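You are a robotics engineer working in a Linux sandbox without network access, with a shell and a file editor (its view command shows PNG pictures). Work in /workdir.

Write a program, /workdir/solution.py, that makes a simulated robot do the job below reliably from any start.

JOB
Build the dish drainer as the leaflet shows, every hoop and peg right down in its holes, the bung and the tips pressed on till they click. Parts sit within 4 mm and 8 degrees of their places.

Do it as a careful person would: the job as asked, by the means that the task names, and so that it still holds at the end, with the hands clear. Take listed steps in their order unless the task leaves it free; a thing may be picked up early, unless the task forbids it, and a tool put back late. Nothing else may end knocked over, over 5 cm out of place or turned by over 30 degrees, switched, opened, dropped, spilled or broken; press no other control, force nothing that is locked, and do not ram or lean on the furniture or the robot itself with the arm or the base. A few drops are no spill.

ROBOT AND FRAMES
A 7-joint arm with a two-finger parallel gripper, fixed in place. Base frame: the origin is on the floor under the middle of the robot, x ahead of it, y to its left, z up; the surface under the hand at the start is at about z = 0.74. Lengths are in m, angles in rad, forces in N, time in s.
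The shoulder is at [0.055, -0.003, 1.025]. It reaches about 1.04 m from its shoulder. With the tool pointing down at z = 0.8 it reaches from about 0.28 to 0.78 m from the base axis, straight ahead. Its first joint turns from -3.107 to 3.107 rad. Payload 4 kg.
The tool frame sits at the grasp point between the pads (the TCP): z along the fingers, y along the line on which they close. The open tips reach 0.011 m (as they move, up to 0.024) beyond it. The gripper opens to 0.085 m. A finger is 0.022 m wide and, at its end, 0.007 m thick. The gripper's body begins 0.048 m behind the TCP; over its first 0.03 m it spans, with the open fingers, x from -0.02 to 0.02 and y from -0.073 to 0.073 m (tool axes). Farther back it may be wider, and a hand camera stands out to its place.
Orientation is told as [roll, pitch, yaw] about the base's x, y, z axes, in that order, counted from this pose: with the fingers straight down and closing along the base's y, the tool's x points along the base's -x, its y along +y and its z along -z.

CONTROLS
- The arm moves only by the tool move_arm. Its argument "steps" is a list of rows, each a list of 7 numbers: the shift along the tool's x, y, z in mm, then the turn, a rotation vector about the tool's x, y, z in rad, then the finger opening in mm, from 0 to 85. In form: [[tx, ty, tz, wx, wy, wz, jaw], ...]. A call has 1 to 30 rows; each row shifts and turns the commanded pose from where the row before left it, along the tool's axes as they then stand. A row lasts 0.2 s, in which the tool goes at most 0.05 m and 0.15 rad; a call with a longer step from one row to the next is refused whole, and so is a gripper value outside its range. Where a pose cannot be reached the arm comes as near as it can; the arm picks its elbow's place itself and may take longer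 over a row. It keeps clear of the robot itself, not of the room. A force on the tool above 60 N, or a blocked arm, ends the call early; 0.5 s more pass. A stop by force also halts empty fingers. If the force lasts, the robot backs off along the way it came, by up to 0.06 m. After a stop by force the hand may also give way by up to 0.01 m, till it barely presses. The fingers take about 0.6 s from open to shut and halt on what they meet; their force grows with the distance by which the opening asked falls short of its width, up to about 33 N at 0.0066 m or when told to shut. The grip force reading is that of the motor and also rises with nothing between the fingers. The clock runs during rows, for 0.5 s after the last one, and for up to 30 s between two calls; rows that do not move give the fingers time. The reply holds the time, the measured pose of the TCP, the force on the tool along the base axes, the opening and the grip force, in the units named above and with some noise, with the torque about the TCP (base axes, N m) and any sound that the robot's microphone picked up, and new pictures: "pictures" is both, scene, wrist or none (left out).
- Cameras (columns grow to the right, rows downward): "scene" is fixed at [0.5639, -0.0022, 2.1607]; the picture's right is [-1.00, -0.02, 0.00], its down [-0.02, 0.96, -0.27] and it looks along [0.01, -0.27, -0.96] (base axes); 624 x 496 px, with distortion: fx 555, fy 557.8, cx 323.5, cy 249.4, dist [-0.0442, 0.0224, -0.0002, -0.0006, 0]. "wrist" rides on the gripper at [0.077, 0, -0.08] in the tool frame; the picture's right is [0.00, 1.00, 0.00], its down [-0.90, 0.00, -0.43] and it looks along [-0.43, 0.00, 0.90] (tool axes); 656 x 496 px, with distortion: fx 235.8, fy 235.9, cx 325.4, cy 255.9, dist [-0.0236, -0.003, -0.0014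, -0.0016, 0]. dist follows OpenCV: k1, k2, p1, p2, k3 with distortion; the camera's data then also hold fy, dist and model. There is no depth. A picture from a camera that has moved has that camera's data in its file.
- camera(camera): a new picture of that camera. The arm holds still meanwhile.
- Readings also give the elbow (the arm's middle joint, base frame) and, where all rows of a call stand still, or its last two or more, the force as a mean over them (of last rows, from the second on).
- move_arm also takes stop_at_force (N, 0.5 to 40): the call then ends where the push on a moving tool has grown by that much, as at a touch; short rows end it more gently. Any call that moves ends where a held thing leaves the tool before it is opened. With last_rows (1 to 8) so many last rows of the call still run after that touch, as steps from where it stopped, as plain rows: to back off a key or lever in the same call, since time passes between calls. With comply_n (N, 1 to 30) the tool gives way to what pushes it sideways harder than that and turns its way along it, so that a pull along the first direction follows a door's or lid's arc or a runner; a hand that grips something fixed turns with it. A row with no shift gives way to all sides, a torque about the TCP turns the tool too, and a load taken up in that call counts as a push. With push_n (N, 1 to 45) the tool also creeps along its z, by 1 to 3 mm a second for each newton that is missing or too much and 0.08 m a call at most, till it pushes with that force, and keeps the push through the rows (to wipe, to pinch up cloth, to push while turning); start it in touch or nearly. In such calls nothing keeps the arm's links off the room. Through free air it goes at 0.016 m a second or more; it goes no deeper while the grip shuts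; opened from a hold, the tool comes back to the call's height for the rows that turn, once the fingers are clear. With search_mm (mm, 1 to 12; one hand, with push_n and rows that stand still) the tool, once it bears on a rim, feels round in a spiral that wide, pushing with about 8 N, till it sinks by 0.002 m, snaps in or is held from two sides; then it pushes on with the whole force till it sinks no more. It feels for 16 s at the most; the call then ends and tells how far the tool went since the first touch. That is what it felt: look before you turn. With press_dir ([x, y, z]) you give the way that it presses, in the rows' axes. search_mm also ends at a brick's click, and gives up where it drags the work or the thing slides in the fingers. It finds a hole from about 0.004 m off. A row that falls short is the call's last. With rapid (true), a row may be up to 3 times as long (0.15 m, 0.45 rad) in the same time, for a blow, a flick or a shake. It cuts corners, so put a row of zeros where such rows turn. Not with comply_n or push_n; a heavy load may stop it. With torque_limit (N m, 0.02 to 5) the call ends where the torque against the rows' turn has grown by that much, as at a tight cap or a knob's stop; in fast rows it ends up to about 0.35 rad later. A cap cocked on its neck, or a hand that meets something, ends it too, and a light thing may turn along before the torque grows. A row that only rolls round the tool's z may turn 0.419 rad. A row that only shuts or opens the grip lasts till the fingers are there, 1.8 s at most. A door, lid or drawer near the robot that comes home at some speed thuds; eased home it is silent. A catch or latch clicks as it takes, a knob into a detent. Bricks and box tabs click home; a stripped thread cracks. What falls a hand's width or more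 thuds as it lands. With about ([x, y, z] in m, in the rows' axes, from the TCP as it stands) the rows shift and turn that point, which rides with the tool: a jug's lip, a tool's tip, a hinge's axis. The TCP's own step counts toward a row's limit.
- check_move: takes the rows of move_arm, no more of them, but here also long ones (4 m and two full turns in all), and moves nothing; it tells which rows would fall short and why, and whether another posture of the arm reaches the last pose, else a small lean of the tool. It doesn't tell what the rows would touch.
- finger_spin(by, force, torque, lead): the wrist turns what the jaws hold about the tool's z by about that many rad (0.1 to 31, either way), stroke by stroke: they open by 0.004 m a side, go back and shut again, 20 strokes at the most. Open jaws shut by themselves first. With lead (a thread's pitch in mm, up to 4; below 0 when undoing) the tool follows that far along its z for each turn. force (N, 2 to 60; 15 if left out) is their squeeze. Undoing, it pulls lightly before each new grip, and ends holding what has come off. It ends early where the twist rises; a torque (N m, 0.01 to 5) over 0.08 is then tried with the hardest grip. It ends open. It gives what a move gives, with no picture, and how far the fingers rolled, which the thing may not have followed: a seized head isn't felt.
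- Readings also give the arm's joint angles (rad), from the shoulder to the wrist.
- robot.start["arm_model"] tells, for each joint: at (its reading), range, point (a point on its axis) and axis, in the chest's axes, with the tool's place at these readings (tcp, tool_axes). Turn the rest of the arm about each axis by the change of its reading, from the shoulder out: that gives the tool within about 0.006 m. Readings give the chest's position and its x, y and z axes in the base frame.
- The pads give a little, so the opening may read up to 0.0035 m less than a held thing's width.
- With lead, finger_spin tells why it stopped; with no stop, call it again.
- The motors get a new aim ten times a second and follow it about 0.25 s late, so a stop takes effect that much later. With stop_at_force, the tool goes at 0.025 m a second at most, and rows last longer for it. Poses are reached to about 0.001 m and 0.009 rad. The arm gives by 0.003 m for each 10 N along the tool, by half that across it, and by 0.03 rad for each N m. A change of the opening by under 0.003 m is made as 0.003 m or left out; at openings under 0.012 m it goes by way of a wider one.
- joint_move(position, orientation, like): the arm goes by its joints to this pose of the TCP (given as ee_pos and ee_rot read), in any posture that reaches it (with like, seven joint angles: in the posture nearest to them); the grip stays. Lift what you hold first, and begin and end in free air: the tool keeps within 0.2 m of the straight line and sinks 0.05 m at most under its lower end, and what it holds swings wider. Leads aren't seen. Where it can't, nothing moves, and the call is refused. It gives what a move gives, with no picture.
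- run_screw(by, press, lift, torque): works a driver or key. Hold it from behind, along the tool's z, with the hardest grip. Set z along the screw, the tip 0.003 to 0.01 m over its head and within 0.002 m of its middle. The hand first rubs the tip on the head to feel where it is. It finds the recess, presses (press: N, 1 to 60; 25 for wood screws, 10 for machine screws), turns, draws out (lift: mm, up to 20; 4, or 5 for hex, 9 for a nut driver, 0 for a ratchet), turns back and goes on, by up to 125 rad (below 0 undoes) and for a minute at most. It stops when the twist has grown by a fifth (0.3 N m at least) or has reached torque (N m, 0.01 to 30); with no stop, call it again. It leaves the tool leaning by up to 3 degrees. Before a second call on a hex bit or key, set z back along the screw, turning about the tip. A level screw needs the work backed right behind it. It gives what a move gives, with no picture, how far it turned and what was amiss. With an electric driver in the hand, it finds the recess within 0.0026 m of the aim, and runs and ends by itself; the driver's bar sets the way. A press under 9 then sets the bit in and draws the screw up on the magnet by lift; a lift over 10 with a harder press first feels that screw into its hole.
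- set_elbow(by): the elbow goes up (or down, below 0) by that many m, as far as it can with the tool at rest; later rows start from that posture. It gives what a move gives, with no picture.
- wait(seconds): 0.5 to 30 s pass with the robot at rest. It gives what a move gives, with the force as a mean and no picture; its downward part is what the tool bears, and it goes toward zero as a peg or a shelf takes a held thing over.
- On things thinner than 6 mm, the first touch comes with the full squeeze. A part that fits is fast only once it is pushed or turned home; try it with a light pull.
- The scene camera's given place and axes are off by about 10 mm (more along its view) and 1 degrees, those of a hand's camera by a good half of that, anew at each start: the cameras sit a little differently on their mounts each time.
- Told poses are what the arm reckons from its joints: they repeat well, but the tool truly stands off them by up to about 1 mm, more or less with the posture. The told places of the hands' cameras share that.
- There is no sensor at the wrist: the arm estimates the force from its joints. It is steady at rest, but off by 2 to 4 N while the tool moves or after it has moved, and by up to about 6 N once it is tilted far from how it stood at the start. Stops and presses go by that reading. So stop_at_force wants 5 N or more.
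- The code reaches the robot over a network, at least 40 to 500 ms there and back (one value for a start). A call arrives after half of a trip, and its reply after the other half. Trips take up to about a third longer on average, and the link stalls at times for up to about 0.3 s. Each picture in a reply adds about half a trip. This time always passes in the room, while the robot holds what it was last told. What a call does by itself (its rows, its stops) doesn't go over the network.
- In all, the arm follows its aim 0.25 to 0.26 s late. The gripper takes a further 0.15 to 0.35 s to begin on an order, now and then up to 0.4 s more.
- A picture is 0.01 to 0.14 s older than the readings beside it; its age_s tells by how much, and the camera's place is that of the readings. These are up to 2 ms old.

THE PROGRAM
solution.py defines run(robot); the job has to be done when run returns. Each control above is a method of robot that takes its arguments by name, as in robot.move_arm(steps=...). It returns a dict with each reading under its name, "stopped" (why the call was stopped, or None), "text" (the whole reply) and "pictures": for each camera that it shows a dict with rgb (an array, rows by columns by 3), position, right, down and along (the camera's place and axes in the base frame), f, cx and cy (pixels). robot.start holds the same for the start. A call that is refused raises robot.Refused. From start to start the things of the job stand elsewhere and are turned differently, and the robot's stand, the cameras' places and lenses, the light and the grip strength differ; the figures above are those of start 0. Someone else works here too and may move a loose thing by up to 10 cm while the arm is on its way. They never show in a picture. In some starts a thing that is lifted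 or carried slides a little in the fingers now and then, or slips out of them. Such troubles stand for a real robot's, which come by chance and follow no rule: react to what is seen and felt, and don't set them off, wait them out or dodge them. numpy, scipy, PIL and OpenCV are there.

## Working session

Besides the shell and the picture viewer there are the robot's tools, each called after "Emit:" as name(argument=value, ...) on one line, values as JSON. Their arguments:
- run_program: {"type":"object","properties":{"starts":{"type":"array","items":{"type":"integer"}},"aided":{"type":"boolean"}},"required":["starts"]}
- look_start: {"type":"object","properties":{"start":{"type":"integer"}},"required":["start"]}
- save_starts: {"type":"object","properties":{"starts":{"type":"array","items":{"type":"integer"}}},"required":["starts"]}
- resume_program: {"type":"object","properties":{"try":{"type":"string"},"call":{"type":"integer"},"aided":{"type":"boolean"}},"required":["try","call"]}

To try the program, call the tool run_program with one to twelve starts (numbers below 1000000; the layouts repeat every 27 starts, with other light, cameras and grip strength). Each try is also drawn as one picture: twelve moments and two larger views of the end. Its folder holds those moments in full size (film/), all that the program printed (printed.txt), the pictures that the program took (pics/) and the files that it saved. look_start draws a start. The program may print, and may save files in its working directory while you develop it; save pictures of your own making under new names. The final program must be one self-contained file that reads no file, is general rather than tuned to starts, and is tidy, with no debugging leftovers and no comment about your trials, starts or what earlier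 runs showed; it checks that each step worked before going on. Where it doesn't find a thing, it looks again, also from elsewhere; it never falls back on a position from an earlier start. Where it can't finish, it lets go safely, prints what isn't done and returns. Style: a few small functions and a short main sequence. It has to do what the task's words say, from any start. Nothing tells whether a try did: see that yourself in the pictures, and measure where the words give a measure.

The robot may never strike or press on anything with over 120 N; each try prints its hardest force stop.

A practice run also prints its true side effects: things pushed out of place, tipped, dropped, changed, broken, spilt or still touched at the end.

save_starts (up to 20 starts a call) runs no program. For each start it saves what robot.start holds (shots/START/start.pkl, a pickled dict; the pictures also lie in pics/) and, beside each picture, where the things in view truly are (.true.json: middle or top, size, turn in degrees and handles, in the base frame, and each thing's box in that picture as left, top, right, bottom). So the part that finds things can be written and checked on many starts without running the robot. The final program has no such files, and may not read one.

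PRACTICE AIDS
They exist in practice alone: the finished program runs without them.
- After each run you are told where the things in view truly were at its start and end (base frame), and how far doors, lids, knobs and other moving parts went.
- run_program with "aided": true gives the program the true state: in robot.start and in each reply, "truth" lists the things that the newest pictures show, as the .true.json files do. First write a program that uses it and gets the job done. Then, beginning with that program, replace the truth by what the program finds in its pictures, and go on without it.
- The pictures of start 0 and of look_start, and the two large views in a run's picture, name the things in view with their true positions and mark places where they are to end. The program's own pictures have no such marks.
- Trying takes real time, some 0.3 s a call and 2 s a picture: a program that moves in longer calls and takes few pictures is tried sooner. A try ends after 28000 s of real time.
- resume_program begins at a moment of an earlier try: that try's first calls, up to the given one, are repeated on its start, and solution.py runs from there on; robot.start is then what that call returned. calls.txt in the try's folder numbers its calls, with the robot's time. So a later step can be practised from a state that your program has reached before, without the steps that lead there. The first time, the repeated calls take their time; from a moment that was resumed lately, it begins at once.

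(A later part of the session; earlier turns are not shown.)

```bash
cd /workdir; cat src/p8_handle.py src/p9_run.py
```

```text
# ---------------------------------------------------------------- handling

FREE_SPOTS = [(x, -170, BOARD) for x in range(-180, 400, 60)] + [(-70, -30, 0), (20, -40, 0)]
DROP = 2
HOLDS = [((0.5, 0.3, 0.3, 1, 1, 0.5), (4, 3, 2, 2), 0),  # a part may sit as it was gripped,
         ((2, 0.3, 3, 1, 1, 0.5), (12, 8, 5, 3, 2, 2), 0.12),  # or have slid,
         ((2, 0.3, 3, 2, 6, 0.5), (12, 8, 5, 3, 2, 2), 0.22)]  # or have swung too: spread, reaches, doubt


def seat_of(bench, part):
    """Where the part belongs: upright, under the mouth of its base as that was last seen."""
    if part.base is None:
        return bench.slide @ bench.tray @ part.seat
    mouth = part.base.pose @ part.seat @ shift(z=part.kind.entry)
    return pose(mouth[:3, 3] - (0, 0, part.kind.entry), (0, 0, np.arctan2(mouth[1, 0], mouth[0, 0])))


def resting_places(room, tray, part):
    """Poses, not used before, in which the part could be let go just over a free spot."""
    kind = part.kind
    places = [tray @ shift(*spot) @ turn(z=spin) @ shift(z=DROP) @ rest
              for spot in FREE_SPOTS for rest in kind.rests[:2] for spin in kind.headings(rest, 45)]
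    return [place for place in places if box_gap(kind.boxes, (inv(place) @ room.points).T) > MARGIN
            and not any(np.allclose(place, used) for used in part.set_downs)]


def plan(bench, part):
    """The first carry of the shortest way to the seat: (grip, its start, its goal, whether that is the seat)."""
    room, kind = bench.room(part), part.kind
    here, seat = Station(room, kind, part.pose), Station(room, kind, seat_of(bench, part))
    goals, stages = [seat], [Station(room, kind, place) for place in resting_places(room, bench.tray, part)]
    while goals:
        _, grip, goal = here.best_carry(goals)
        if grip:
            return grip, here, goal, goal is seat
        for stage in stages:
            stage.onward = Station(room, kind, shift(z=-DROP - 0.5) @ stage.likes[0]).best_carry(goals)[0]
        goals = sorted((stage for stage in stages if stage.onward > UNFIT / 2), key=lambda stage: -stage.onward)[:12]
        stages = [stage for stage in stages if stage not in goals]
    raise Trouble('there is no way to grip it')


def refit(bench, part, view):
    """Corrects a resting part's pose from one picture; returns whether it is there."""
    kind = part.kind
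    pivot = part.pose if kind.play else shift(*apply(part.pose, kind.middle))
    spread = (1.3, 1.3, 0.3, *(kind.play or (0.5, 0.5)), 1)
    seen, support = fit(kind, part.pose, pivot, spread, [view], bench.solids(part), (6, 4, 2.5, 2, 2))
    part.pose = seen if support > 0.25 else part.pose
    return support > 0.25


def in_place(bench, part, views):
    """Whether the part is seen at its pose, in these views or else from close by."""
    def shown(views):
        pivot = shift(*apply(part.pose, part.kind.middle))
        seen, support = fit(part.kind, part.pose, pivot, (2, 2, 1.5, 2, 2, 2), views, bench.solids(part))
        error = inv(pivot) @ seen @ inv(part.pose) @ pivot
        log('placed', desc(error, np.eye(4)), support)
        return support > 0.35 and norm(error[:3, 3]) < 4 and lean(error) < 8

    return shown(views) or shown(bench.look_closely(part))


def sight_seat(bench, part, view):
    """The seat as it is seen from the present posture. If the tray has slid, all that stands in it follows."""
    if part.base is not None:
        refit(bench, part.base, view)
        return seat_of(bench, part)
    tray, seat = bench.slide @ bench.tray, seat_of(bench, part)
    numbers, points = seen_holes(view, tray)
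    weights = np.exp(-(norm(points - seat[:3, 3], axis=1) / 80) ** 2)
    error = shift(*weights @ (points - hole_points(tray)[numbers]) / (weights.sum() + 0.2))
    log('seat error', error[:2, 3], len(numbers), round(weights.sum(), 1))
    if norm(error[:3, 3]) > 2.5:
        bench.slide = error @ bench.slide
        for other in bench.parts:
            other.pose = error @ other.pose if other.done else other.pose
    return error @ seat


class Carry:
    """A part on its way, from the grip to the release. `held` is its pose in the tool's frame."""

    def __init__(self, bench, part, grip):
        self.bench, self.hand, self.part, self.grip, self.held = bench, bench.hand, part, grip, None

    def take(self, start):
        """Grips the part and lifts it clear."""
        hand, part, grip = self.hand, self.part, self.grip
        _, part.pose, opening = start.rate(grip)
        self.bench.travel(part.pose @ grip.tool @ shift(z=-STAND_OFF), opening=opening)
        if not refit(self.bench, part, hand.look()):
            raise Trouble('it is no longer there')
        tool = part.pose @ grip.tool
        hand.move(tool @ shift(z=-STAND_OFF))
        if hand.move(tool, 4, stop_at_force=9):
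            raise Trouble('the fingers met something')
        x, _, z = (inv(hand.pose) @ tool)[:3, 3]
        hand.open_to(0)
        if not self.holds():
            raise Trouble('the fingers missed it')
        self.held = shift(x, 0, z) @ inv(grip.tool)
        if hand.move(shift(z=self.lift()) @ hand.aim, 4, stop_at_force=15):
            raise Trouble('it did not come up')

    def lift(self):
        return 25 if self.part.rack is None else 50

    def holds(self):
        return -5 < self.hand.width - self.grip.width < 3

    def bring(self, placed):
        """Carries the part to that pose and measures how it sits in the hand; returns the picture."""
        self.bench.travel(placed @ inv(self.held), self.part, self.held)
        view, solids = self.hand.look(), self.bench.solids(self.part)
        fits = [(*fit(self.part.kind, self.held, shift(*self.grip.spot), spread, [view], solids, reaches, True), doubt)
                for spread, reaches, doubt in HOLDS]
        self.held, support, _ = max(fits, key=lambda found: found[1] - found[2])
        if support < 0.2:
            raise Trouble('it does not sit right in the hand')
        return view

    def beside(self, placed):
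        """A clear pose next to `placed`, in which the part does not hide its seat."""
        room, tool = self.bench.room(self.part), placed @ inv(self.held)
        for side in (22, -22):
            aside = shift(*side * tool[:3, 1] * (1, 1, 0)) @ tool
            if wrist_joints(aside) and min(room.gap(aside, hand_boxes(self.hand.width)),
                                           room.gap(aside @ self.held, self.part.kind.boxes)) > 4:
                return aside @ self.held
        return placed

    def insert(self, goal):
        """Lowers the part into its hole, as far as it goes without a click; returns whether it entered."""
        hand, kind = self.hand, self.part.kind
        hand.move(shift(z=kind.snap - 7) @ goal @ inv(self.held), 3, stop_at_force=8)
        log('touch', desc(inv(goal) @ hand.pose @ self.held, np.eye(4)))
        tool, entered = hand.pose, min(kind.entry - 2.5, 10)
        for height, options in ((kind.snap + 2, {}), (entered, {'search_mm': 3})):
            if self.holds() and (tool @ self.held - goal)[2, 3] > height:
                tool = hand.press(10, **options)
                log('searched' if options else 'pressed', desc(inv(goal) @ tool @ self.held, np.eye(4)))
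        if not self.holds():
            raise Trouble('it slipped out')
        return (tool @ self.held - goal)[2, 3] < entered

    def put_in(self, goal):
        """Takes the part to its seat and sets it in, looking again if it does not enter."""
        bench, hand, part, kind = self.bench, self.hand, self.part, self.part.kind
        hover, spin = shift(z=kind.entry + 12), inv(seat_of(bench, part)) @ goal
        for _ in range(3):
            goal = sight_seat(bench, part, self.bring(self.beside(hover @ goal))) @ spin
            hand.move(hover @ goal @ inv(self.held), 10)
            if self.insert(goal):
                if kind is BUNG and lean(self.held) > 145:
                    hand.press(24, inward=0.2)
                    log('pushed', desc(inv(goal) @ hand.pose @ self.held, np.eye(4)))
                return self.release(shift(z=kind.snap * ('snap' not in hand.heard)) @ seat_of(bench, part) @ spin)
            hand.move(shift(z=(hover @ goal - hand.pose @ self.held)[2, 3]) @ hand.aim, 4, stop_at_force=15)
        raise Trouble('it does not go in')

    def set_down(self, goal):
        self.bring(shift(z=12) @ goal)
        self.lower(goal)

    def lower(self, goal):
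        self.hand.move(shift(z=3) @ goal @ inv(self.held), 4, stop_at_force=8)
        self.hand.move(shift(z=-6) @ goal @ inv(self.held), 1, stop_at_force=5)
        self.release(self.hand.pose @ self.held)

    def release(self, placed):
        self.part.pose, self.held = placed, None
        if self.hand.jaw == 0:
            self.hand.open_to(max(self.hand.width, self.grip.width) + 8)
        self.hand.move(self.hand.aim @ shift(z=-STAND_OFF), 8, stop_at_force=15)

    def break_off(self):
        """Puts the part back if it is still held, and draws the open hand away."""
        back = self.part.pose
        if self.held is None or not self.holds():
            return self.release(back)
        with contextlib.suppress(Trouble):
            self.bench.travel(shift(z=self.lift()) @ back @ inv(self.held), self.part, self.held)
            if self.part.kind.play and self.insert(back):
                return self.release(back)
        self.lower(back)


def carry_on(bench, part):
    """Takes the part one carry nearer to its seat; returns whether it is in it."""
    grip, start, goal, seats = plan(bench, part)
    carry = Carry(bench, part, grip)
    try:
        carry.take(start)
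        part.set_downs.append(goal.likes[0])
        (carry.put_in if seats else carry.set_down)(goal.rate(grip)[1])
    except Trouble:
        carry.break_off()
        raise
    return seats


def click_home(bench, part):
    """Presses the part down with the shut fingertips until it clicks."""
    hand, seat = bench.hand, Station(bench.room(part), part.kind, part.pose)
    pusher = max(part.kind.pushers, key=lambda grip: seat.rate(grip)[0])
    if seat.rate(pusher)[0] == UNFIT:
        raise Trouble('there is no way to press it')
    tool = seat.rate(pusher)[1] @ pusher.tool
    bench.travel(shift(z=15) @ tool, opening=0)
    hand.move(shift(z=-10) @ tool, 3, stop_at_force=8)
    log('pusher touch', desc(inv(part.pose) @ hand.pose @ inv(tool) @ part.pose, np.eye(4)))
    for force in (27, 38):
        if 'snap' not in hand.heard:
            hand.press(force, inward=0.2)
            log('pushed', desc(inv(part.pose) @ hand.pose @ inv(tool) @ part.pose, np.eye(4)))
    hand.move(shift(z=15) @ tool, 8)
    part.pose = shift(z=-part.kind.snap * ('snap' in hand.heard)) @ part.pose


def assemble(bench, part):
    """Gets one part into its seat, finding it anew after each set-down or mishap."""
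    mishaps = 0
    for _ in range(16):
        try:
            bench.hand.heard = ''
            if part.rack is None:
                bench.locate(part)
            if not carry_on(bench, part):
                continue
            if not in_place(bench, part, [bench.hand.look()]):
                raise Trouble('it is not seen in its seat')
            if part.kind is TIP and 'snap' not in bench.hand.heard:
                click_home(bench, part)
            if not part.kind.snap or 'snap' in bench.hand.heard:
                part.done = True
                return
        except Trouble as trouble:
            log('MISHAP', trouble)
            mishaps += 1
            if mishaps > 5:
                raise
    raise Trouble('it does not come to its seat')


def inspect(bench):
    """Looks over the drainer from above, and takes back `done` from parts that are not in their seats."""
    log('=== PART 18 inspect')
    views = bench.look_from(bench.viewpoints(apply(bench.tray, HOLES * (1, 1, 4)), 3, (280, 330), pitches=(-25, -10)))
    for part in bench.parts:
        part.done = in_place(bench, part, views)


def run(robot):
    bench = Bench(robot)
    try:
        bench.find_tray()
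        bench.survey()
        for part in bench.parts:
            assemble(bench, part)
        inspect(bench)
    except Trouble as trouble:
        print('Stopped:', trouble)
    missing = [part.kind.name for part in bench.parts if not part.done]
    print('Not done: ' + ', '.join(missing) if missing else 'The drainer is built.')
```

```bash
cd /workdir; cat src/dev_base.py src/dev_run.py src/dev_exp.py src/build.py; cat tmp/lib.py tmp/lg.sh tmp/ev.sh tmp/odd.sh tmp/ed.py
```

```text
import pickle, time
np.set_printoptions(precision=1, suppress=True, linewidth=200)
LOG = open('log.txt', 'w')
STATE = {'n': 0, 'calls': 0, 'bench': None}
def log(*a):
    print(f"[{STATE['calls']}]", *a, file=LOG, flush=True)
def desc(T, tray=None):
    if T is None: return 'None'
    tray = STATE['bench'].tray if tray is None else tray
    L = inv(tray) @ T if tray is not None else T
    return f"{np.round(L[:3,3],1)} lean {lean(L):.1f} dir {np.degrees(np.arctan2(L[1,2],L[0,2])):.0f} spin {np.degrees(np.arctan2(-L[0,1],L[1,1])):.1f}"
class Spy:
    def __init__(s, r): s.r = r; s.start = r.start; s.Refused = r.Refused
    def __getattr__(s, name):
        f = getattr(s.r, name)
        def call(**kw):
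            out = f(**kw); STATE['calls'] += 1; STATE['last'] = out
            if name == 'camera': STATE['truth'] = out.get('truth')
            if name not in ('camera', 'wait') or 'heard' in out:
                known = ('time_s','ee_pos','ee_rot','ft_force','wrist_torque','gripper_width','grip_force','joint angles','elbow','chest ','joints allow','mean force')
                lines = [l for l in out['text'].split('\n') if not l.startswith(known)]
                b = STATE['bench']; p = np.multiply(out['ee_pos'], 1000)
                if b is not None and b.tray is not None: p = apply(inv(b.tray), p)
                log('  ', name, len(kw.get('steps', [])), {k: v for k, v in kw.items() if k not in ('steps', 'press_dir')} or '', 't', out['time_s'], p, 'F', out['ft_force'], 'w', round(out['gripper_width']*1000, 1), 'j', np.round(out['joint angles'], 1), lines or '')
            return out
        return call
_look = Hand.look
def look(self):
    v = _look(self); STATE['n'] += 1; v.n = STATE['n']; b = STATE['bench']
    d = dict(v.__dict__); d['rgb'] = np.round(v.rgb * self.white).astype(np.uint8); d['white'] = self.white; d['mountc'] = self.mount
    d['tray'] = b.tray; d['parts'] = [(p.kind.name, p.pose, p.done) for p in b.parts]; d['truth'] = STATE['last'].get('truth')
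    d['rgb'] = cv2.imencode('.png', d['rgb'])[1]
    pickle.dump(d, open(f"v{v.n:03d}.pkl", 'wb')); log('   look', v.n)
    return v
Hand.look = look
_identify = identify
def identify(kind, point, views, tray, solids):
    t = time.time(); out = _identify(kind, point, views, tray, solids)
    log('identify', kind.name, apply(inv(tray), point), [v.n for v in views], '->', desc(out[0]), round(out[1], 2), f'{time.time()-t:.1f}s'); return out
_init = Bench.__init__
def init(self, robot):
    STATE['bench'] = self; _init(self, Spy(robot))
Bench.__init__ = init
def dump(name='state'):
    b = STATE['bench']
    pickle.dump(dict(tray=b.tray, slide=b.slide, mount=b.hand.mount, white=b.hand.white, parts=[(p.pose, p.done) for p in b.parts], calls=STATE['calls']), open(name + '.pkl', 'wb'))

_fit = fit
DEPTH = [0]
def fit(kind, prior, pivot, spread, views, solids, reaches=(6, 4, 2.5, 2), carried=False):
    out = _fit(kind, prior, pivot, spread, views, solids, reaches, carried)
    if not DEPTH[0]:
        d = inv(pivot) @ out[0] @ inv(prior) @ pivot
        log('fit', kind.name, 'carried' if carried else desc(out[0]), [v.n for v in views], 'moved', d[:3, 3], np.degrees(rotvec(d)), 'support', round(out[1], 2))
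        pickle.dump(dict(kind=kind.name, prior=prior, pivot=pivot, spread=spread, carried=carried, out=out, views=[v.n for v in views]), open(f"f{views[-1].n:03d}_{kind.name.replace(' ', '')}{'_c%d%d' % (spread[0], spread[4]) if carried else ''}.pkl", 'wb'))
    return out
_identify2 = identify
def identify(*a):
    DEPTH[0] += 1
    try: return _identify2(*a)
    finally: DEPTH[0] -= 1
_plan = plan
def plan(bench, part):
    t = time.time(); out = _plan(bench, part); g = out[0]
    a, b = out[1].rate(g), out[2].rate(g)
    log('PLAN', part.kind.name, ('seat' if out[3] else 'stage') + f"{lean(a[1] @ g.tool @ TOOL_DOWN):.0f}/{lean(b[1] @ g.tool @ TOOL_DOWN):.0f}", 'w', g.width, 'opening', a[2], 'spot', np.array(g.spot), 'pick', desc(a[1] @ g.tool @ TOOL_DOWN), '| put', desc(b[1] @ g.tool @ TOOL_DOWN), f'{time.time()-t:.1f}s')
    return out
def logtruth(name=None):
    b = STATE['bench']; tr = b.hand.view.__dict__.get('truth')
    for t in STATE.get('truth') or []:
        if name is None or name in t['name']: log('   truth', t['name'], apply(inv(b.tray), np.multiply(t['centre'], 1000)), 'yaw', t.get('yaw'), 'tilt', t.get('tilt'), t.get('foot_top_z'))
import traceback, glob
RESUME = None
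STOP = 99
exec(open('/workdir/src/dev_cfg.txt').read())
_assemble = assemble
def assemble(b, p):
    i = b.parts.index(p)
    if p.done: return
    if i >= STOP: raise Trouble('dev stop')
    dump(f's{i:02d}'); log('=== PART', i, p.kind.name)
    try: _assemble(b, p)
    except Exception as e:
        log('TROUBLE', e, traceback.format_exc()); b.hand.look(); dump(); raise
    logtruth(p.kind.name.split()[-1]); dump()
_find_tray, _survey = Bench.find_tray, Bench.survey
def find_tray(b):
    if not STATE.get('resumed'):
        _find_tray(b); log('tray', desc(b.tray, np.eye(4)), 'mount', b.hand.mount[:3,3], np.degrees(rotvec(b.hand.mount)), b.hand.white); return
    st = pickle.load(open(glob.glob(f'/workdir/runs/{RESUME[0]:03d}_start{RESUME[2]}')[0] + f'/s{RESUME[1]:02d}.pkl', 'rb'))
    b.tray, b.hand.mount, b.hand.white, b.hand.jaw = st['tray'], st['mount'], st['white'], round(b.hand.width)
    b.slide = st.get('slide', b.slide)
    b.hand.view.mount(st['mount'])
    STATE['calls'] = st['calls'] + 1
    for p, (T, d) in zip(b.parts, st['parts']): p.pose, p.done = T, d
    STATE['skip'] = True
def survey(b):
    if not STATE.pop('skip', False): log('SURVEY'); _survey(b)
Bench.find_tray, Bench.survey = find_tray, survey
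_run = run
def run(robot):
    if RESUME and robot.start['time_s'] > 0:
        STATE['resumed'] = True
        robot.start['pictures'] = robot.camera(camera='wrist')['pictures']
    try: _run(robot)
    except Exception as e:
        log('CRASH', traceback.format_exc()); print('CRASH', repr(e))

def run(robot):
    robot.start['pictures'] = robot.camera(camera='wrist')['pictures']
    exec(open('/workdir/src/dev_cfg.txt').read(), globals())
    b = Bench(robot); st = pickle.load(open(STATEFILE, 'rb'))
    b.tray, b.hand.mount, b.hand.white, b.hand.jaw = st['tray'], st['mount'], st['white'], 0
    for p, (T, d) in zip(b.parts, st['parts']): p.pose, p.done = T, d
    h = b.hand; T0 = h.aim
    for d in [(0, 0, 0), (11, 14, 0), (22, 0, 0), (11, -14, 0), (-15, 14, 0), (0, -20, 10)]:
        h.move(shift(*b.tray[:3, :3] @ d) @ T0); h.look()
import sys,glob,re
code=''.join(open(f).read() for f in sorted(glob.glob('/workdir/src/p[0-9]*.py')))
if __name__=='__main__':
    extra=''.join(open('/workdir/src/'+f).read() for f in sys.argv[1:])
    if not extra: code=re.sub(r'(?m)^ +log\(.*\n','',code)
    open('/workdir/solution.py','w').write(code.rstrip('\n')+'\n'+('\n\n'+extra if extra else ''))
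import sys,pickle,time,glob
sys.path.insert(0,'/workdir/src')
import build
exec(build.code)
np.set_printoptions(precision=2,suppress=True,linewidth=160)
def oldview(run,f,mount=np.eye(4),white=180):
    d=pickle.load(open(f'/workdir/runs/{run}/{f}.pkl','rb'))
    T=shift(*d['p']*1000);T[:3,:3]=d['R']
    return View(d['pic'],T,d['last']['gripper_width']*1000,mount,white)
def overlay(view,kind,T,solids=[],size=300,pad=12):
    pts,nr=outline(view,kind,T,solids); px=view.project(apply(T,kind.points))
    lo,hi=px.min(0)-pad,px.max(0)+pad; c=(lo+hi)/2; s=size/(hi-lo).max()
    M=np.array([[s,0,size/2-s*c[0]],[0,s,size/2-s*c[1]]])
    im=cv2.warpAffine(view.rgb,M,(size,size),flags=cv2.INTER_CUBIC)
    im=(255*np.clip(im*0.75,0,1)**0.75).astype(np.uint8)[...,::-1].copy()
    for q in view.project(apply(T,pts)): cv2.circle(im,tuple(np.round(M@np.r_[q,1]).astype(int).tolist()),1,(0,0,255),-1)
    return im
def sheet(ims,cols,name='/workdir/tmp/a.png'):
    ims=list(ims)
    while len(ims)%cols: ims.append(ims[0]*0)
    cv2.imwrite(name,np.vstack([np.hstack(ims[i:i+cols]) for i in range(0,len(ims),cols)]))
def label(im,t):
    cv2.putText(im,t,(3,14),0,0.45,(0,255,255),1); return im
def desc(T,tray=np.eye(4)):
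    L=inv(tray)@T; return f"{np.round(L[:3,3],1)} lean {lean(L):.1f} dir {np.degrees(np.arctan2(L[1,2],L[0,2])):.0f} spin {np.degrees(np.arctan2(-L[0,1],L[1,1])):.1f}"

def rundir(run):
    r,_,st=str(run).partition('.')
    return glob.glob(f'/workdir/runs/{int(r):03d}_start{st or "*"}')[0]
def load(run,n):
    d=pickle.load(open(f'{rundir(run)}/v{n:03d}.pkl','rb'))
    v=View.__new__(View); v.__dict__.update(d); v.raw=cv2.imdecode(d['rgb'],1); v.rgb=(v.raw/d['white']).astype(np.float32)
    if int(float(run))<=13:
        v.told=v.told.copy(); v.told[:3,3]=apply(v.tool,CAMERA_PLACE); v.mount(v.mountc)
    return v
def state(run): return pickle.load(open(f'{rundir(run)}/state.pkl','rb'))
def bench_of(v):
    b=Bench.__new__(Bench); b.slide=np.eye(4); b.tray=v.tray; b.parts=leaflet_steps()
    for p,(n,T,d) in zip(b.parts,v.parts): p.pose,p.done=T,d
    return b
def truth(v):
    out=[]
    for t in (v.truth or []):
        out.append((t['name'],apply(inv(v.tray),np.multiply(t['centre'],1000)),t.get('yaw'),t.get('tilt'),t['size']))
    return out
#!/bin/bash
# lg.sh RUN [FROM_PART] [TO_PART] : short log
r=${1%%.*}; s='*'; [[ $1 == *.* ]] && s=${1##*.}
f=$(ls -d /workdir/runs/$(printf %03d $r)_start$s)/log.txt
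sed -n "/PART ${2:-0} /,/PART ${3:-99} /p" $f | grep -v '   look ' | grep -vE '(move_arm [0-9]+|set_elbow 0 .*)  ?t .*\] $' | sed -e "s/the force on the tool changed by as much as was asked; the commanded pose now lies on the row's line, as far along as the tool got/FORCE/" -e "s/ j \[[^]]*\]//" -e "s/'stop_at_force'/saf/" | cut -c1-${W:-260}
#!/bin/bash
# events of a run
bash /workdir/tmp/lg.sh $1 ${2:-0} ${3:-99} | awk '/=== PART/{printf "\n%s %s %s:", $4,$5,$6; next} /PLAN/{printf " <%s>", ($4=="hoop")?$5:$4; next} /pusher touch/{next} / touch /{sub(/.*touch /,""); sub(/ lean.*/,""); printf " t%s",$0; next} / searched /{sub(/.*searched /,""); sub(/ lean.*/,""); printf " SEARCH%s",$0; next} / pressed /{sub(/.*pressed /,""); sub(/ lean.*/,""); printf " p%s",$0; next} / pushed /{sub(/.*pushed /,""); sub(/ lean.*/,""); printf " P%s",$0; next} / placed /{sub(/.*placed /,""); n=$NF; sub(/ dir.*/,""); printf " =%s %.2f",$0,n; next} /heard/{match($0,/heard: [^]]*/); printf " (%s)", substr($0,RSTART+7,RLENGTH-8)} /TROUBLE|MISHAP|CRASH|SURVEY/{printf " %s",$0} /stopped/&&!/FORCE/&&!/search_mm/{match($0,/stopped.*/); printf " !!%s", substr($0,RSTART,60)}' | sed -e 's/  */ /g' -e 's/\[ /[/g' -e 's/ \]/]/g'; echo
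#!/bin/bash
# only the unusual parts of runs
r=$1; shift
for d in /workdir/runs/$(printf %03d $r)_start*; do s=${d##*start}; echo "-- $r.$s $(tail -1 $d/printed.txt)"; bash /workdir/tmp/ev.sh $r.$s | grep -E 'MISHAP|TROUBLE|CRASH|SURVEY|SEARCH|!!|thud|<.*<|P\[.*P\[|=[^=]* 0\.[0-4][0-9]' | cut -c1-${W:-420}; done
def sub(f,a,b):
    s=open('/workdir/src/'+f).read(); assert s.count(a)==1,(f,s.count(a),a); open('/workdir/src/'+f,'w').write(s.replace(a,b))
```

```bash
cd /workdir; cat tmp/t45.py; echo ------; cat tmp/t46.py; echo ------; cat tmp/t47.py; echo -----; cat tmp/t42.py; ls runs
```

```text
from ov import *
d=[d for d in fits('23.13',[34]) if d['carried']][0]; k=TALL_HOOP; c0=apply(d['prior'],k.middle); ims=[]
vs=[load('24.13',n) for n in range(1,10)]; b=bench_of(vs[0]); sol=b.solids(b.parts[3])
def multi(views):
    R=[]
    for x,z,a in itertools.product((-5,0,5),(-6,0,6),(-2.5,0,2.5)):
        P=d['pivot']@shift(x,0,z)@turn(y=a)@inv(d['pivot'])@d['prior']
        T,s=fit(k,P,d['pivot'],(2,0.3,3,1,1.5,0.5),views,sol,(5,3,2,2),True)
        R.append((s,apply(T,k.middle)-c0,T[:3,3]-d['prior'][:3,3],np.degrees(rotvec(T@inv(d['prior']))),(x,z,a),T))
    R.sort(key=lambda r:-r[0]); return R
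for v in vs:
    t=min([t for t in v.truth if t['name']==k.name],key=lambda t:norm(np.multiply(t['centre'],1000)-apply(v.tool,c0))); tc=apply(inv(v.tool),np.multiply(t['centre'],1000))
    R=multi([v]); print(v.n,'truth',tc-c0,t['tilt'])
    for r in R[:2]: print('   %.2f'%r[0],*r[1:4])
    ims.append(label(overlay(v,k,v.tool@R[0][-1],sol,480,15),str(v.n)))
for ii in ([0,1,2],[1,2,3],[0,1,2,3,4],[5,6,7]):
    print(ii)
    for r in multi([vs[i] for i in ii])[:2]: print('   %.2f'%r[0],*r[1:4])
sheet(ims[1:],4)
------
from ov import *
import lib
from multiprocessing import Pool
OPT={}
def nearest_edges2(view, pixels, normals, paint, reach):
    steps = np.arange(-reach - 2.5, reach + 2.51, 0.5)
    colours = sample(view.rgb, pixels[:, None] + steps[:, None] * normals[:, None])
    change = (colours[:, 3:-6] - colours[:, 6:-3]) / (colours.mean((1, 2))[:, None, None] + 0.1)
    contrast = norm(change, axis=-1) / 1.7
    if OPT['signed']: contrast=contrast*(change.sum(-1)<0)
    steps = steps[:-9] + 2.25
    pick=np.minimum(contrast,OPT['cap'])+0.05*contrast
    peak = (pick * np.exp(-0.5 * (steps / reach) ** 2))[:, 1:-1].argmax(1) + 1
    before, top, after = (contrast[np.arange(len(peak)), peak + k] for k in (-1, 0, 1))
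    nudge = np.clip(0.5 * (after - before) / np.maximum(2 * top - before - after, 1e-6), -1, 1)
    return steps[peak] + nudge * 0.5, np.clip(top / OPT['thr'] - 0.3, 0, 1)
lib.nearest_edges=nearest_edges2
d=[d for d in fits('23.13',[34]) if d['carried']][0]; k=TALL_HOOP
vs=[load('24.13',n) for n in range(1,10)]; b=bench_of(vs[0]); sol=b.solids(b.parts[3])
TRUE=np.array([5.9,-3.3,-7.1])
def job(opt):
    OPT.update(opt); out=[]
    for ii in ([0],[1],[2],[3],[4],[6],[0,1,2],[1,2,3]):
        views=[vs[i] for i in ii]; good=bad=0
        for x,z,a in itertools.product((-5,0,5),(-6,0,6),(-2.5,0,2.5)):
            P=d['pivot']@shift(x,0,z)@turn(y=a)@inv(d['pivot'])@d['prior']
            T,s=fit(k,P,d['pivot'],(2,0.3,3,1,1.5,0.5),views,sol,(5,3,2,2),True)
            e=vs[0].tool[:3,:3]@(T[:3,3]-d['prior'][:3,3]-TRUE)
            if norm(e[:2])<2: good=max(good,s)
            else: bad=max(bad,s)
        out.append(f'{good:.2f}/{bad:.2f}')
    return opt,out
for o,r in Pool(2).map(job,[dict(signed=s,thr=t,cap=9) for s in (0,1) for t in (0.08,0.04,0.025)]): print(o,*r)
------
from ov import *
from multiprocessing import Pool
d=[d for d in fits('23.13',[34]) if d['carried']][0]; k=TALL_HOOP
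vs=[load('24.13',n) for n in range(1,10)]; tray=vs[0].tray
def F_med(views,sat=0.08):
    out=[]
    for a in views:
        bg=cv2.medianBlur(np.clip(a.rgb*180,0,255).astype(np.uint8),31)/180
        out.append(norm(cv2.GaussianBlur(a.rgb,(0,0),0.7)-bg,axis=-1)/(bg.mean(-1)+0.1)/1.7)
    F=np.clip(np.min(out,0)/sat,0,1).astype(np.float32)
    return cv2.morphologyEx(F,cv2.MORPH_CLOSE,np.ones((3,3)))
TRUE=np.array([5.9,-3.3,-7.1])
k2=copy.copy(k); k2.paint=(lambda r,g,b:r,(0.15,0,0))
def job(ii):
    F=F_med([vs[i] for i in ii]); v=copy.copy(vs[ii[0]]); v.rgb=np.dstack([F]*3); good=bad=0; best=(0,)
    for x,z,a in itertools.product((-5,0,5),(-6,0,6),(-2.5,0,2.5)):
        P=d['pivot']@shift(x,0,z)@turn(y=a)@inv(d['pivot'])@d['prior']
        T,s=fit(k2,P,d['pivot'],(2,0.3,3,1,1.5,0.5),[v],[],(5,3,2,2),True)
        e=vs[0].tool[:3,:3]@(T[:3,3]-d['prior'][:3,3]-TRUE)
        if norm(e[:2])<2: good=max(good,s)
        else: bad=max(bad,s)
        if s>best[0]: best=(s,T,e)
    v.rgb=1.3-1.2*v.rgb
    return ii,good,bad,best[2],overlay(v,k,v.tool@best[1],[],480,15)
R=Pool(2).map(job,([0,1],[1,2],[2,3],[0,1,2],[1,2,3],[2,3,4],[1],[2]))
for r in R: print(r[0],'%.2f/%.2f'%r[1:3],r[3])
sheet([r[4] for r in R],4)
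-----
from ov import *
import os,collections
NAME={'tall hoop':'tall hoop','plate hoop':'plate hoop','peg':'glass peg','divider':'cup divider','cup':'cutlery cup','tip':'peg tip'}
lo=int(sys.argv[1]) if len(sys.argv)>1 else 17
runs=[f"{int(os.path.basename(p)[:3])}.{p.split('start')[-1]}" for p in sorted(glob.glob('/workdir/runs/[0-9]*_start*')) if int(os.path.basename(p)[:3])>=lo]
for run in runs:
    cnt=0; last=-9
    for d in fits(run):
        if not d['carried'] or d['spread'][0]>1 or d['kind'] not in NAME: continue
        v=load(run,d['n']); k=KINDS[d['kind']]; P=v.tool@d['prior']; c=apply(P,k.middle)
        ts=[t for t in v.truth or [] if t['name']==NAME[k.name]]
        first=d['n']!=last+1; last=d['n']
        if not ts or not first: continue
        t=min(ts,key=lambda t:norm(np.multiply(t['centre'],1000)-c)); e=np.multiply(t['centre'],1000)-c
        if norm(e)>25: continue
        cnt+=1
        if norm(e)>2.8 or t['tilt']>2 and abs(t['tilt']-lean(P))>2: print('   ',run,d['n'],k.name,'tool',v.tool[:3,:3].T@e,'world z',round(e[2],1),'tilt',t['tilt'],round(lean(P)),'tool lean',round(180-lean(v.tool)))
    print(run,cnt,end='; ')
002_start1
004_start3
005_start3
006_start10
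006_start15
006_start4
007_start22
008_start3
009_start4
010_start4
011_start7
012_start7
013_start0
013_start10
013_start13
013_start15
013_start17
013_start19
013_start2
013_start22
013_start23
013_start24
013_start25
013_start5
014_start7
015_start7
016_start0
016_start1
016_start3
016_start6
016_start7
016_start8
017_start0
017_start1
017_start3
017_start8
018_start0
018_start8
019_start0
019_start13
019_start22
019_start5
020_start8
021_start8
022_start10
022_start13
022_start15
022_start2
022_start22
022_start5
023_start10
023_start13
023_start22
023_start4
023_start6
023_start7
024_start13
```

```bash
cd /workdir; bash tmp/lg.sh 17.1 5 6 | head -40; echo; bash tmp/lg.sh 17.3 9 10 | head -40
```

```text
[198] === PART 5 plate hoop
[198] PLAN plate hoop seat opening 20 spot [ 0.   0.  12.1] pick [-244.   -89.    88.1] lean 0.0 dir 90 spin -90.0 | put [-25.  -30.   91.1] lean 0.0 dir 90 spin -90.0 0.3s
[201] fit plate hoop [-243.2  -90.1  -20. ] lean 0.1 dir 171 spin 90.3 [43] moved [-1.2  0.3 -0. ] [-0.1  0.1  0.3] support 0.7
[203]    move_arm 9 {saf: 9} t 439.7 [-243.2  -89.6   87.2] F [1.1, -0.4, -0.9] w 19.9 
[205]    move_arm 13 {saf: 15} t 444.5 [-243.4  -89.5  137.2] F [1.8, -0.7, -1.6] w 5.7 
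[208] fit plate hoop carried [44] moved [-0.1  0.3 -0.1] [-1.4  0.   0.1] support 0.73
[208] fit plate hoop carried [44] moved [-0.1  0.3 -0.7] [-1.5  0.2  0.1] support 0.74
[210]    move_arm 12 {saf: 8} t 453.7 [-24.8 -29.2  83.7] F [0.2, 0.3, 4.2] w 5.7 
[210] touch [ 0.  -0.3 -6.4] lean 0.1 dir 24 spin -0.2
[211]    move_arm 10 {'push_n': 10} t 456.4 [-25.  -28.8  83.5] F [-1.2, 1.6, 9.8] w 5.7 
[212]    move_arm 7 {'push_n': 1} t 458.5 [-24.5 -29.6  85.1] F [0.9, -1.2, 0.3] w 5.7 
[212] pressed [-0.3 -0.5 -5. ] lean 0.1 dir 1 spin -0.2
[216] fit plate hoop [-26.2 -29.8 -17.7] lean 0.4 dir 162 spin 90.3 [45] moved [ 1.4  0.9 -0.7] [-0.2  0.4  0.3] support 0.45
[216] placed [ 0.2  1.2 -0.7] lean 0.4 dir 72 spin 0.3 0.44977378113490707
[216]    truth plate hoop [-371.3  -90.2   29. ] yaw -135.0 tilt 0 [0.754, 0.853]
[216]    truth plate hoop [-339.5  -89.4   29. ] yaw -135.0 tilt 0 [0.754, 0.853]
[216]    truth plate hoop [-307.7  -90.1   29. ] yaw -135.0 tilt 0 [0.754, 0.853]
[216]    truth plate hoop [-275.1  -90.1   29. ] yaw -135.0 tilt 0 [0.754, 0.853]
[216]    truth plate hoop [-26.3 -29.   32. ] yaw -135.0 tilt 2 [0.757, 0.856]
[216]    truth plate hoop [  3.4 -28.9  32. ] yaw -135.0 tilt 3 [0.757, 0.856]
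[216]    truth tall hoop [-68.8  72.8  55. ] yaw -135.0 tilt 0 [0.757, 0.901]
[216] === PART 6 plate hoop

[291] === PART 9 plate hoop
[291] PLAN plate hoop seat opening 20 spot [ 0.   0.  12.1] pick [-372.   -89.    88.1] lean 0.0 dir 90 spin -90.0 | put [-145.   -30.    91.1] lean 0.0 dir 90 spin -90.0 0.2s
[294] fit plate hoop [-371.6  -88.7  -20.1] lean 0.2 dir -146 spin 90.3 [59] moved [-0.1 -0.3 -0.1] [-0.2  0.   0.3] support 0.67
[296]    move_arm 9 {saf: 9} t 610.8 [-372.   -88.4   87.8] F [0.4, 0.0, 1.3] w 20.0 
[298]    move_arm 13 {saf: 15} t 615.5 [-372.   -88.6  137.2] F [0.6, 0.3, -0.1] w 5.6 
[301] fit plate hoop carried [60] moved [-0.1  0.2  0.1] [ 0.3  0.  -0. ] support 0.64
[301] fit plate hoop carried [60] moved [-4.9 -0.6  6.6] [-0.5  0.6  1.8] support 0.56
[303]    move_arm 12 {saf: 8} t 624.7 [-145.5  -27.9   85.4] F [0.8, 1.8, 4.8] w 5.6 
[303] touch [ 1.   0.1 -5.7] lean 0.2 dir 19 spin 0.1
[304]    move_arm 10 {'push_n': 10} t 627.4 [-146.   -27.8   85.4] F [-1.2, 3.2, 9.7] w 5.6 
[305]    move_arm 7 {'push_n': 1} t 629.5 [-145.4  -28.4   87.2] F [1.1, 1.3, 0.9] w 5.6 
[305] pressed [ 1.  -0.3 -3.9] lean 0.2 dir 91 spin 0.1
[309] fit plate hoop [-142.9  -26.4  -18.4] lean 2.6 dir -111 spin 90.7 [61] moved [ 0.2 -2.  -1.5] [-2.4 -1.1  0.7] support 0.62
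[309] placed [ 3.6 -2.1 -1.4] lean 2.6 dir 159 spin 0.7 0.6161897371971068
[309]    truth plate hoop [-145.6  -29.8   31.5] yaw -135.0 tilt 0 [0.757, 0.856]
[309]    truth plate hoop [-115.2  -29.1   31.5] yaw -135.0 tilt 0 [0.757, 0.856]
[309]    truth plate hoop [-84.8 -29.9  31.5] yaw -135.0 tilt 0 [0.757, 0.856]
[309]    truth plate hoop [-55.1 -29.9  31.5] yaw -135.0 tilt 0 [0.757, 0.856]
[309]    truth plate hoop [-25.4 -29.9  31.5] yaw -135.0 tilt 0 [0.757, 0.856]
[309]    truth plate hoop [  5.  -29.2  31.5] yaw -135.0 tilt 0 [0.757, 0.856]
[309]    truth tall hoop [-69.9  72.7  54.5] yaw -135.0 tilt 0 [0.757, 0.901]
[309] === PART 10 peg
```

```bash
cd /workdir; for d in runs/0{16,17,18,19,20,21,22,23}_start*; do r=${d#runs/}; r=${r%%_*}; s=${d##*start}; bash tmp/ev.sh $((10#$r)).$s | grep -E '(hoop|peg|divider|cup).* t\[[^]]* (1[0-9]|[2-9][0-9])\.[0-9]?\]' | sed "s/^/$r.$s /" | cut -c1-330; done; cd tmp; python3 t45.py
```

```text
018.0 1 cup : <seat9/10> t[-2.5 -4. 17.7] SEARCH[-4.7 -8. 1.3] =[2.2 -2.4 0.] lean 0.6 0.07 [161] MISHAP it is not seen in its seat [234] MISHAP it is not to be seen [308] MISHAP it is not to be seen [308] TROUBLE it is not to be seen Traceback (most recent call last):
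022.2 3 tall hoop: <seat0/0> t[-0. 1. 0.6] =[-3.3 -0.7 -0.5] lean 1.8 0.22 [175] MISHAP it is not seen in its seat <seat2/0> [179] MISHAP it is no longer there <seat2/0> t[1. 1.5 17.7] p[0.9 -0.6 0.] =[0.8 -0.6 -0.4] lean 0.7 0.82
022.22 2 divider : <seat30/30> t[0.5 -1. 82.4] p[0.4 0.3 83.2] SEARCH[-0.2 -1. 82.6] t[0.1 0.3 81.3] p[-0.1 0.4 82.3] SEARCH[3. -1.2 81.] t[0.1 0.7 80.6] p[-0.1 0.7 84.5] SEARCH[-2. 3.3 79.1] [237] MISHAP it does not go in <seat30/30> [241] MISHAP it is no longer there <seat30/30> [245] MISHAP it is no longer there [245] TROUBLE
023.13 3 tall hoop: <seat20/20> t[-1.2 1.8 14.8] p[-1.3 2.4 11.4] SEARCH[-3.6 -2.8 -68.1] =[-0.4 1.4 0.9] lean 0.6 0.19 =[-0. 0.6 -1.3] lean 0.7 0.23 [165] MISHAP it is not seen in its seat <seat10/10> [173] MISHAP the fingers missed it <seat9/10> [181] MISHAP the fingers missed it <seat8/10> [189] MISHAP the fingers missed it <
023.6 8 plate hoop: <seat0/0> t[-2. 0.5 17.1] p[-0.7 0. 0.8] =[0.1 -0.7 0.7] lean 1.0 0.69
1 truth [ 4.79 -1.35 -7.43] 2
   0.64 [ 1.68  0.36 -3.26] [-0.43  0.78 -3.14] [-0.36 -1.76 -0.07]
   0.63 [ 1.71  0.77 -2.77] [-0.27  1.59 -2.51] [-0.69 -1.63 -0.12]
2 truth [ 5.21 -1.37 -6.79] 2
   0.70 [ 4.56 -1.68 -6.18] [ 5.23 -3.42 -6.84] [ 1.48  0.64 -0.18]
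   0.70 [ 2.61 -1.2  -4.39] [ 1.24 -2.36 -4.84] [ 0.99 -1.09 -0.21]
3 truth [ 4.86 -1.29 -7.19] 2
   0.79 [ 4.28 -1.44 -6.31] [ 5.96 -3.2  -7.  ] [1.51 1.32 0.29]
   0.69 [ 4.43 -1.39 -6.3 ] [ 5.59 -3.08 -6.95] [1.44 0.9  0.25]
4 truth [ 4.58 -1.9  -6.77] 2
   0.71 [ 2.9   1.13 -4.01] [ 3.05  2.14 -3.65] [-0.86  0.16 -0.1 ]
   0.71 [ 3.86 -1.28 -5.89] [ 3.9  -2.74 -6.44] [ 1.24  0.05 -0.03]
5 truth [ 4.58 -1.57 -7.4 ] 2
   0.87 [ 4.6  -1.59 -6.53] [ 6.04 -3.39 -7.23] [1.53 1.18 0.11]
   0.86 [ 4.53 -1.56 -6.39] [ 6.02 -3.32 -7.07] [1.49 1.21 0.16]
6 truth [ 4.79 -1.84 -6.86] 2
   0.77 [ 3.99 -1.3  -7.36] [ 4.54 -2.71 -7.9 ] [1.21 0.44 0.08]
   0.77 [ 2.8   0.96 -3.68] [ 3.22  1.83 -3.37] [-0.73  0.38 -0.06]
7 truth [ 4.72 -1.84 -6.65] 2
   0.71 [ 4.6  -1.4  -6.45] [ 5.55 -3.01 -7.06] [1.37 0.76 0.12]
   0.68 [ 2.83 -0.25  3.93] [ 4.56 -0.69  3.75] [0.37 1.45 0.05]
8 truth [ 4.51 -1.74 -7.14] 2
   0.76 [ 2.94  0.71 -4.06] [ 3.6   1.32 -3.85] [-0.52  0.54  0.06]
   0.75 [ 2.89 -0.26  1.44] [ 4.17 -0.65  1.28] [ 0.33  1.08 -0.  ]
9 truth [ 4.58 -1.28 -6.55] 2
   0.72 [ 2.18  1.53 -3.18] [ 2.14  2.98 -2.68] [-1.22 -0.05  0.03]
   0.71 [2.   0.68 2.12] [2.31 1.24 2.32] [-0.47  0.29 -0.07]
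[0, 1, 2]
   0.60 [ 4.48 -1.37 -6.13] [ 5.31 -2.86 -6.7 ] [ 1.27  0.72 -0.02]
   0.58 [2.38 0.38 3.23] [2.75 0.8  3.38] [-0.35  0.39 -0.22]
[1, 2, 3]
   0.69 [ 4.52 -1.57 -6.54] [ 5.95 -3.34 -7.23] [1.5  1.2  0.03]
   0.67 [ 4.6  -1.57 -6.45] [ 5.48 -3.31 -7.12] [ 1.48  0.75 -0.03]
[0, 1, 2, 3, 4]
   0.70 [ 4.57 -1.58 -6.4 ] [ 5.76 -3.34 -7.08] [1.5  0.99 0.03]
   0.65 [ 4.5  -1.43 -6.38] [ 5.94 -3.05 -7.01] [1.38 1.21 0.04]
[5, 6, 7]
   0.73 [2.72 0.   1.85] [ 3.87 -0.13  1.8 ] [ 0.11  0.98 -0.03]
   0.72 [ 4.37 -1.22 -6.15] [ 5.55 -2.63 -6.69] [1.2  0.99 0.06]
```

```bash
cd /workdir/tmp; python3 t47.py; cat ov.py
```

```text
[0, 1] 0.23/0.17 [0.53 1.03 2.94]
[1, 2] 0.29/0.23 [-0.07  0.53 -0.54]
[2, 3] 0.29/0.24 [0.4  0.42 1.11]
[0, 1, 2] 0.31/0.25 [-0.02  0.22 -0.52]
[1, 2, 3] 0.31/0.25 [0.38 0.71 0.56]
[2, 3, 4] 0.37/0.30 [0.39 0.3  1.42]
[1] 0.13/0.14 [  3.5   -5.78 -12.54]
[2] 0.29/0.21 [-0.22  0.26  0.36]
from lib import *
import os
KINDS={k.name:k for k in (BUNG,CUP,DIVIDER,TALL_HOOP,PLATE_HOOP,PEG,TIP)}
def fits(run,ns=None,name=None):
    out=[]
    for f in sorted(glob.glob(rundir(run)+'/f[0-9]*.pkl')):
        n=int(os.path.basename(f)[1:4])
        if ns and n not in ns: continue
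        d=pickle.load(open(f,'rb'))
        if name and name not in d['kind']: continue
        d['n']=n; out.append(d)
    return out
def solids_of(v,kind,T):
    b=bench_of(v); c=[p for p in b.parts if p.kind is kind and p.pose is not None]
    p=min(c,key=lambda p:norm(p.pose[:3,3]-T[:3,3])) if c else None
    return b.solids(p)
if __name__=='__main__':
    run=sys.argv[1]; ns=None; name=None
    for a in sys.argv[2:]:
        if a[0].isdigit(): ns=(ns or [])+(list(range(int(a.split('-')[0]),int(a.split('-')[-1])+1)))
        else: name=a
    ims=[]
    for d in fits(run,ns,name):
        v=load(run,d['n']); k=KINDS[d['kind']]; T=d['out'][0]
        if d['carried']: T=v.tool@T
        sol=[s for s in solids_of(v,k,T)] if not d['carried'] else [(v.tray,FIXTURES[2:])]
        ims.append(label(overlay(v,k,T,sol,size=380,pad=25),f"{d['n']} {d['kind']} {d['out'][1]:.2f}"))
    sheet(ims[:25],min(5,len(ims)))
```

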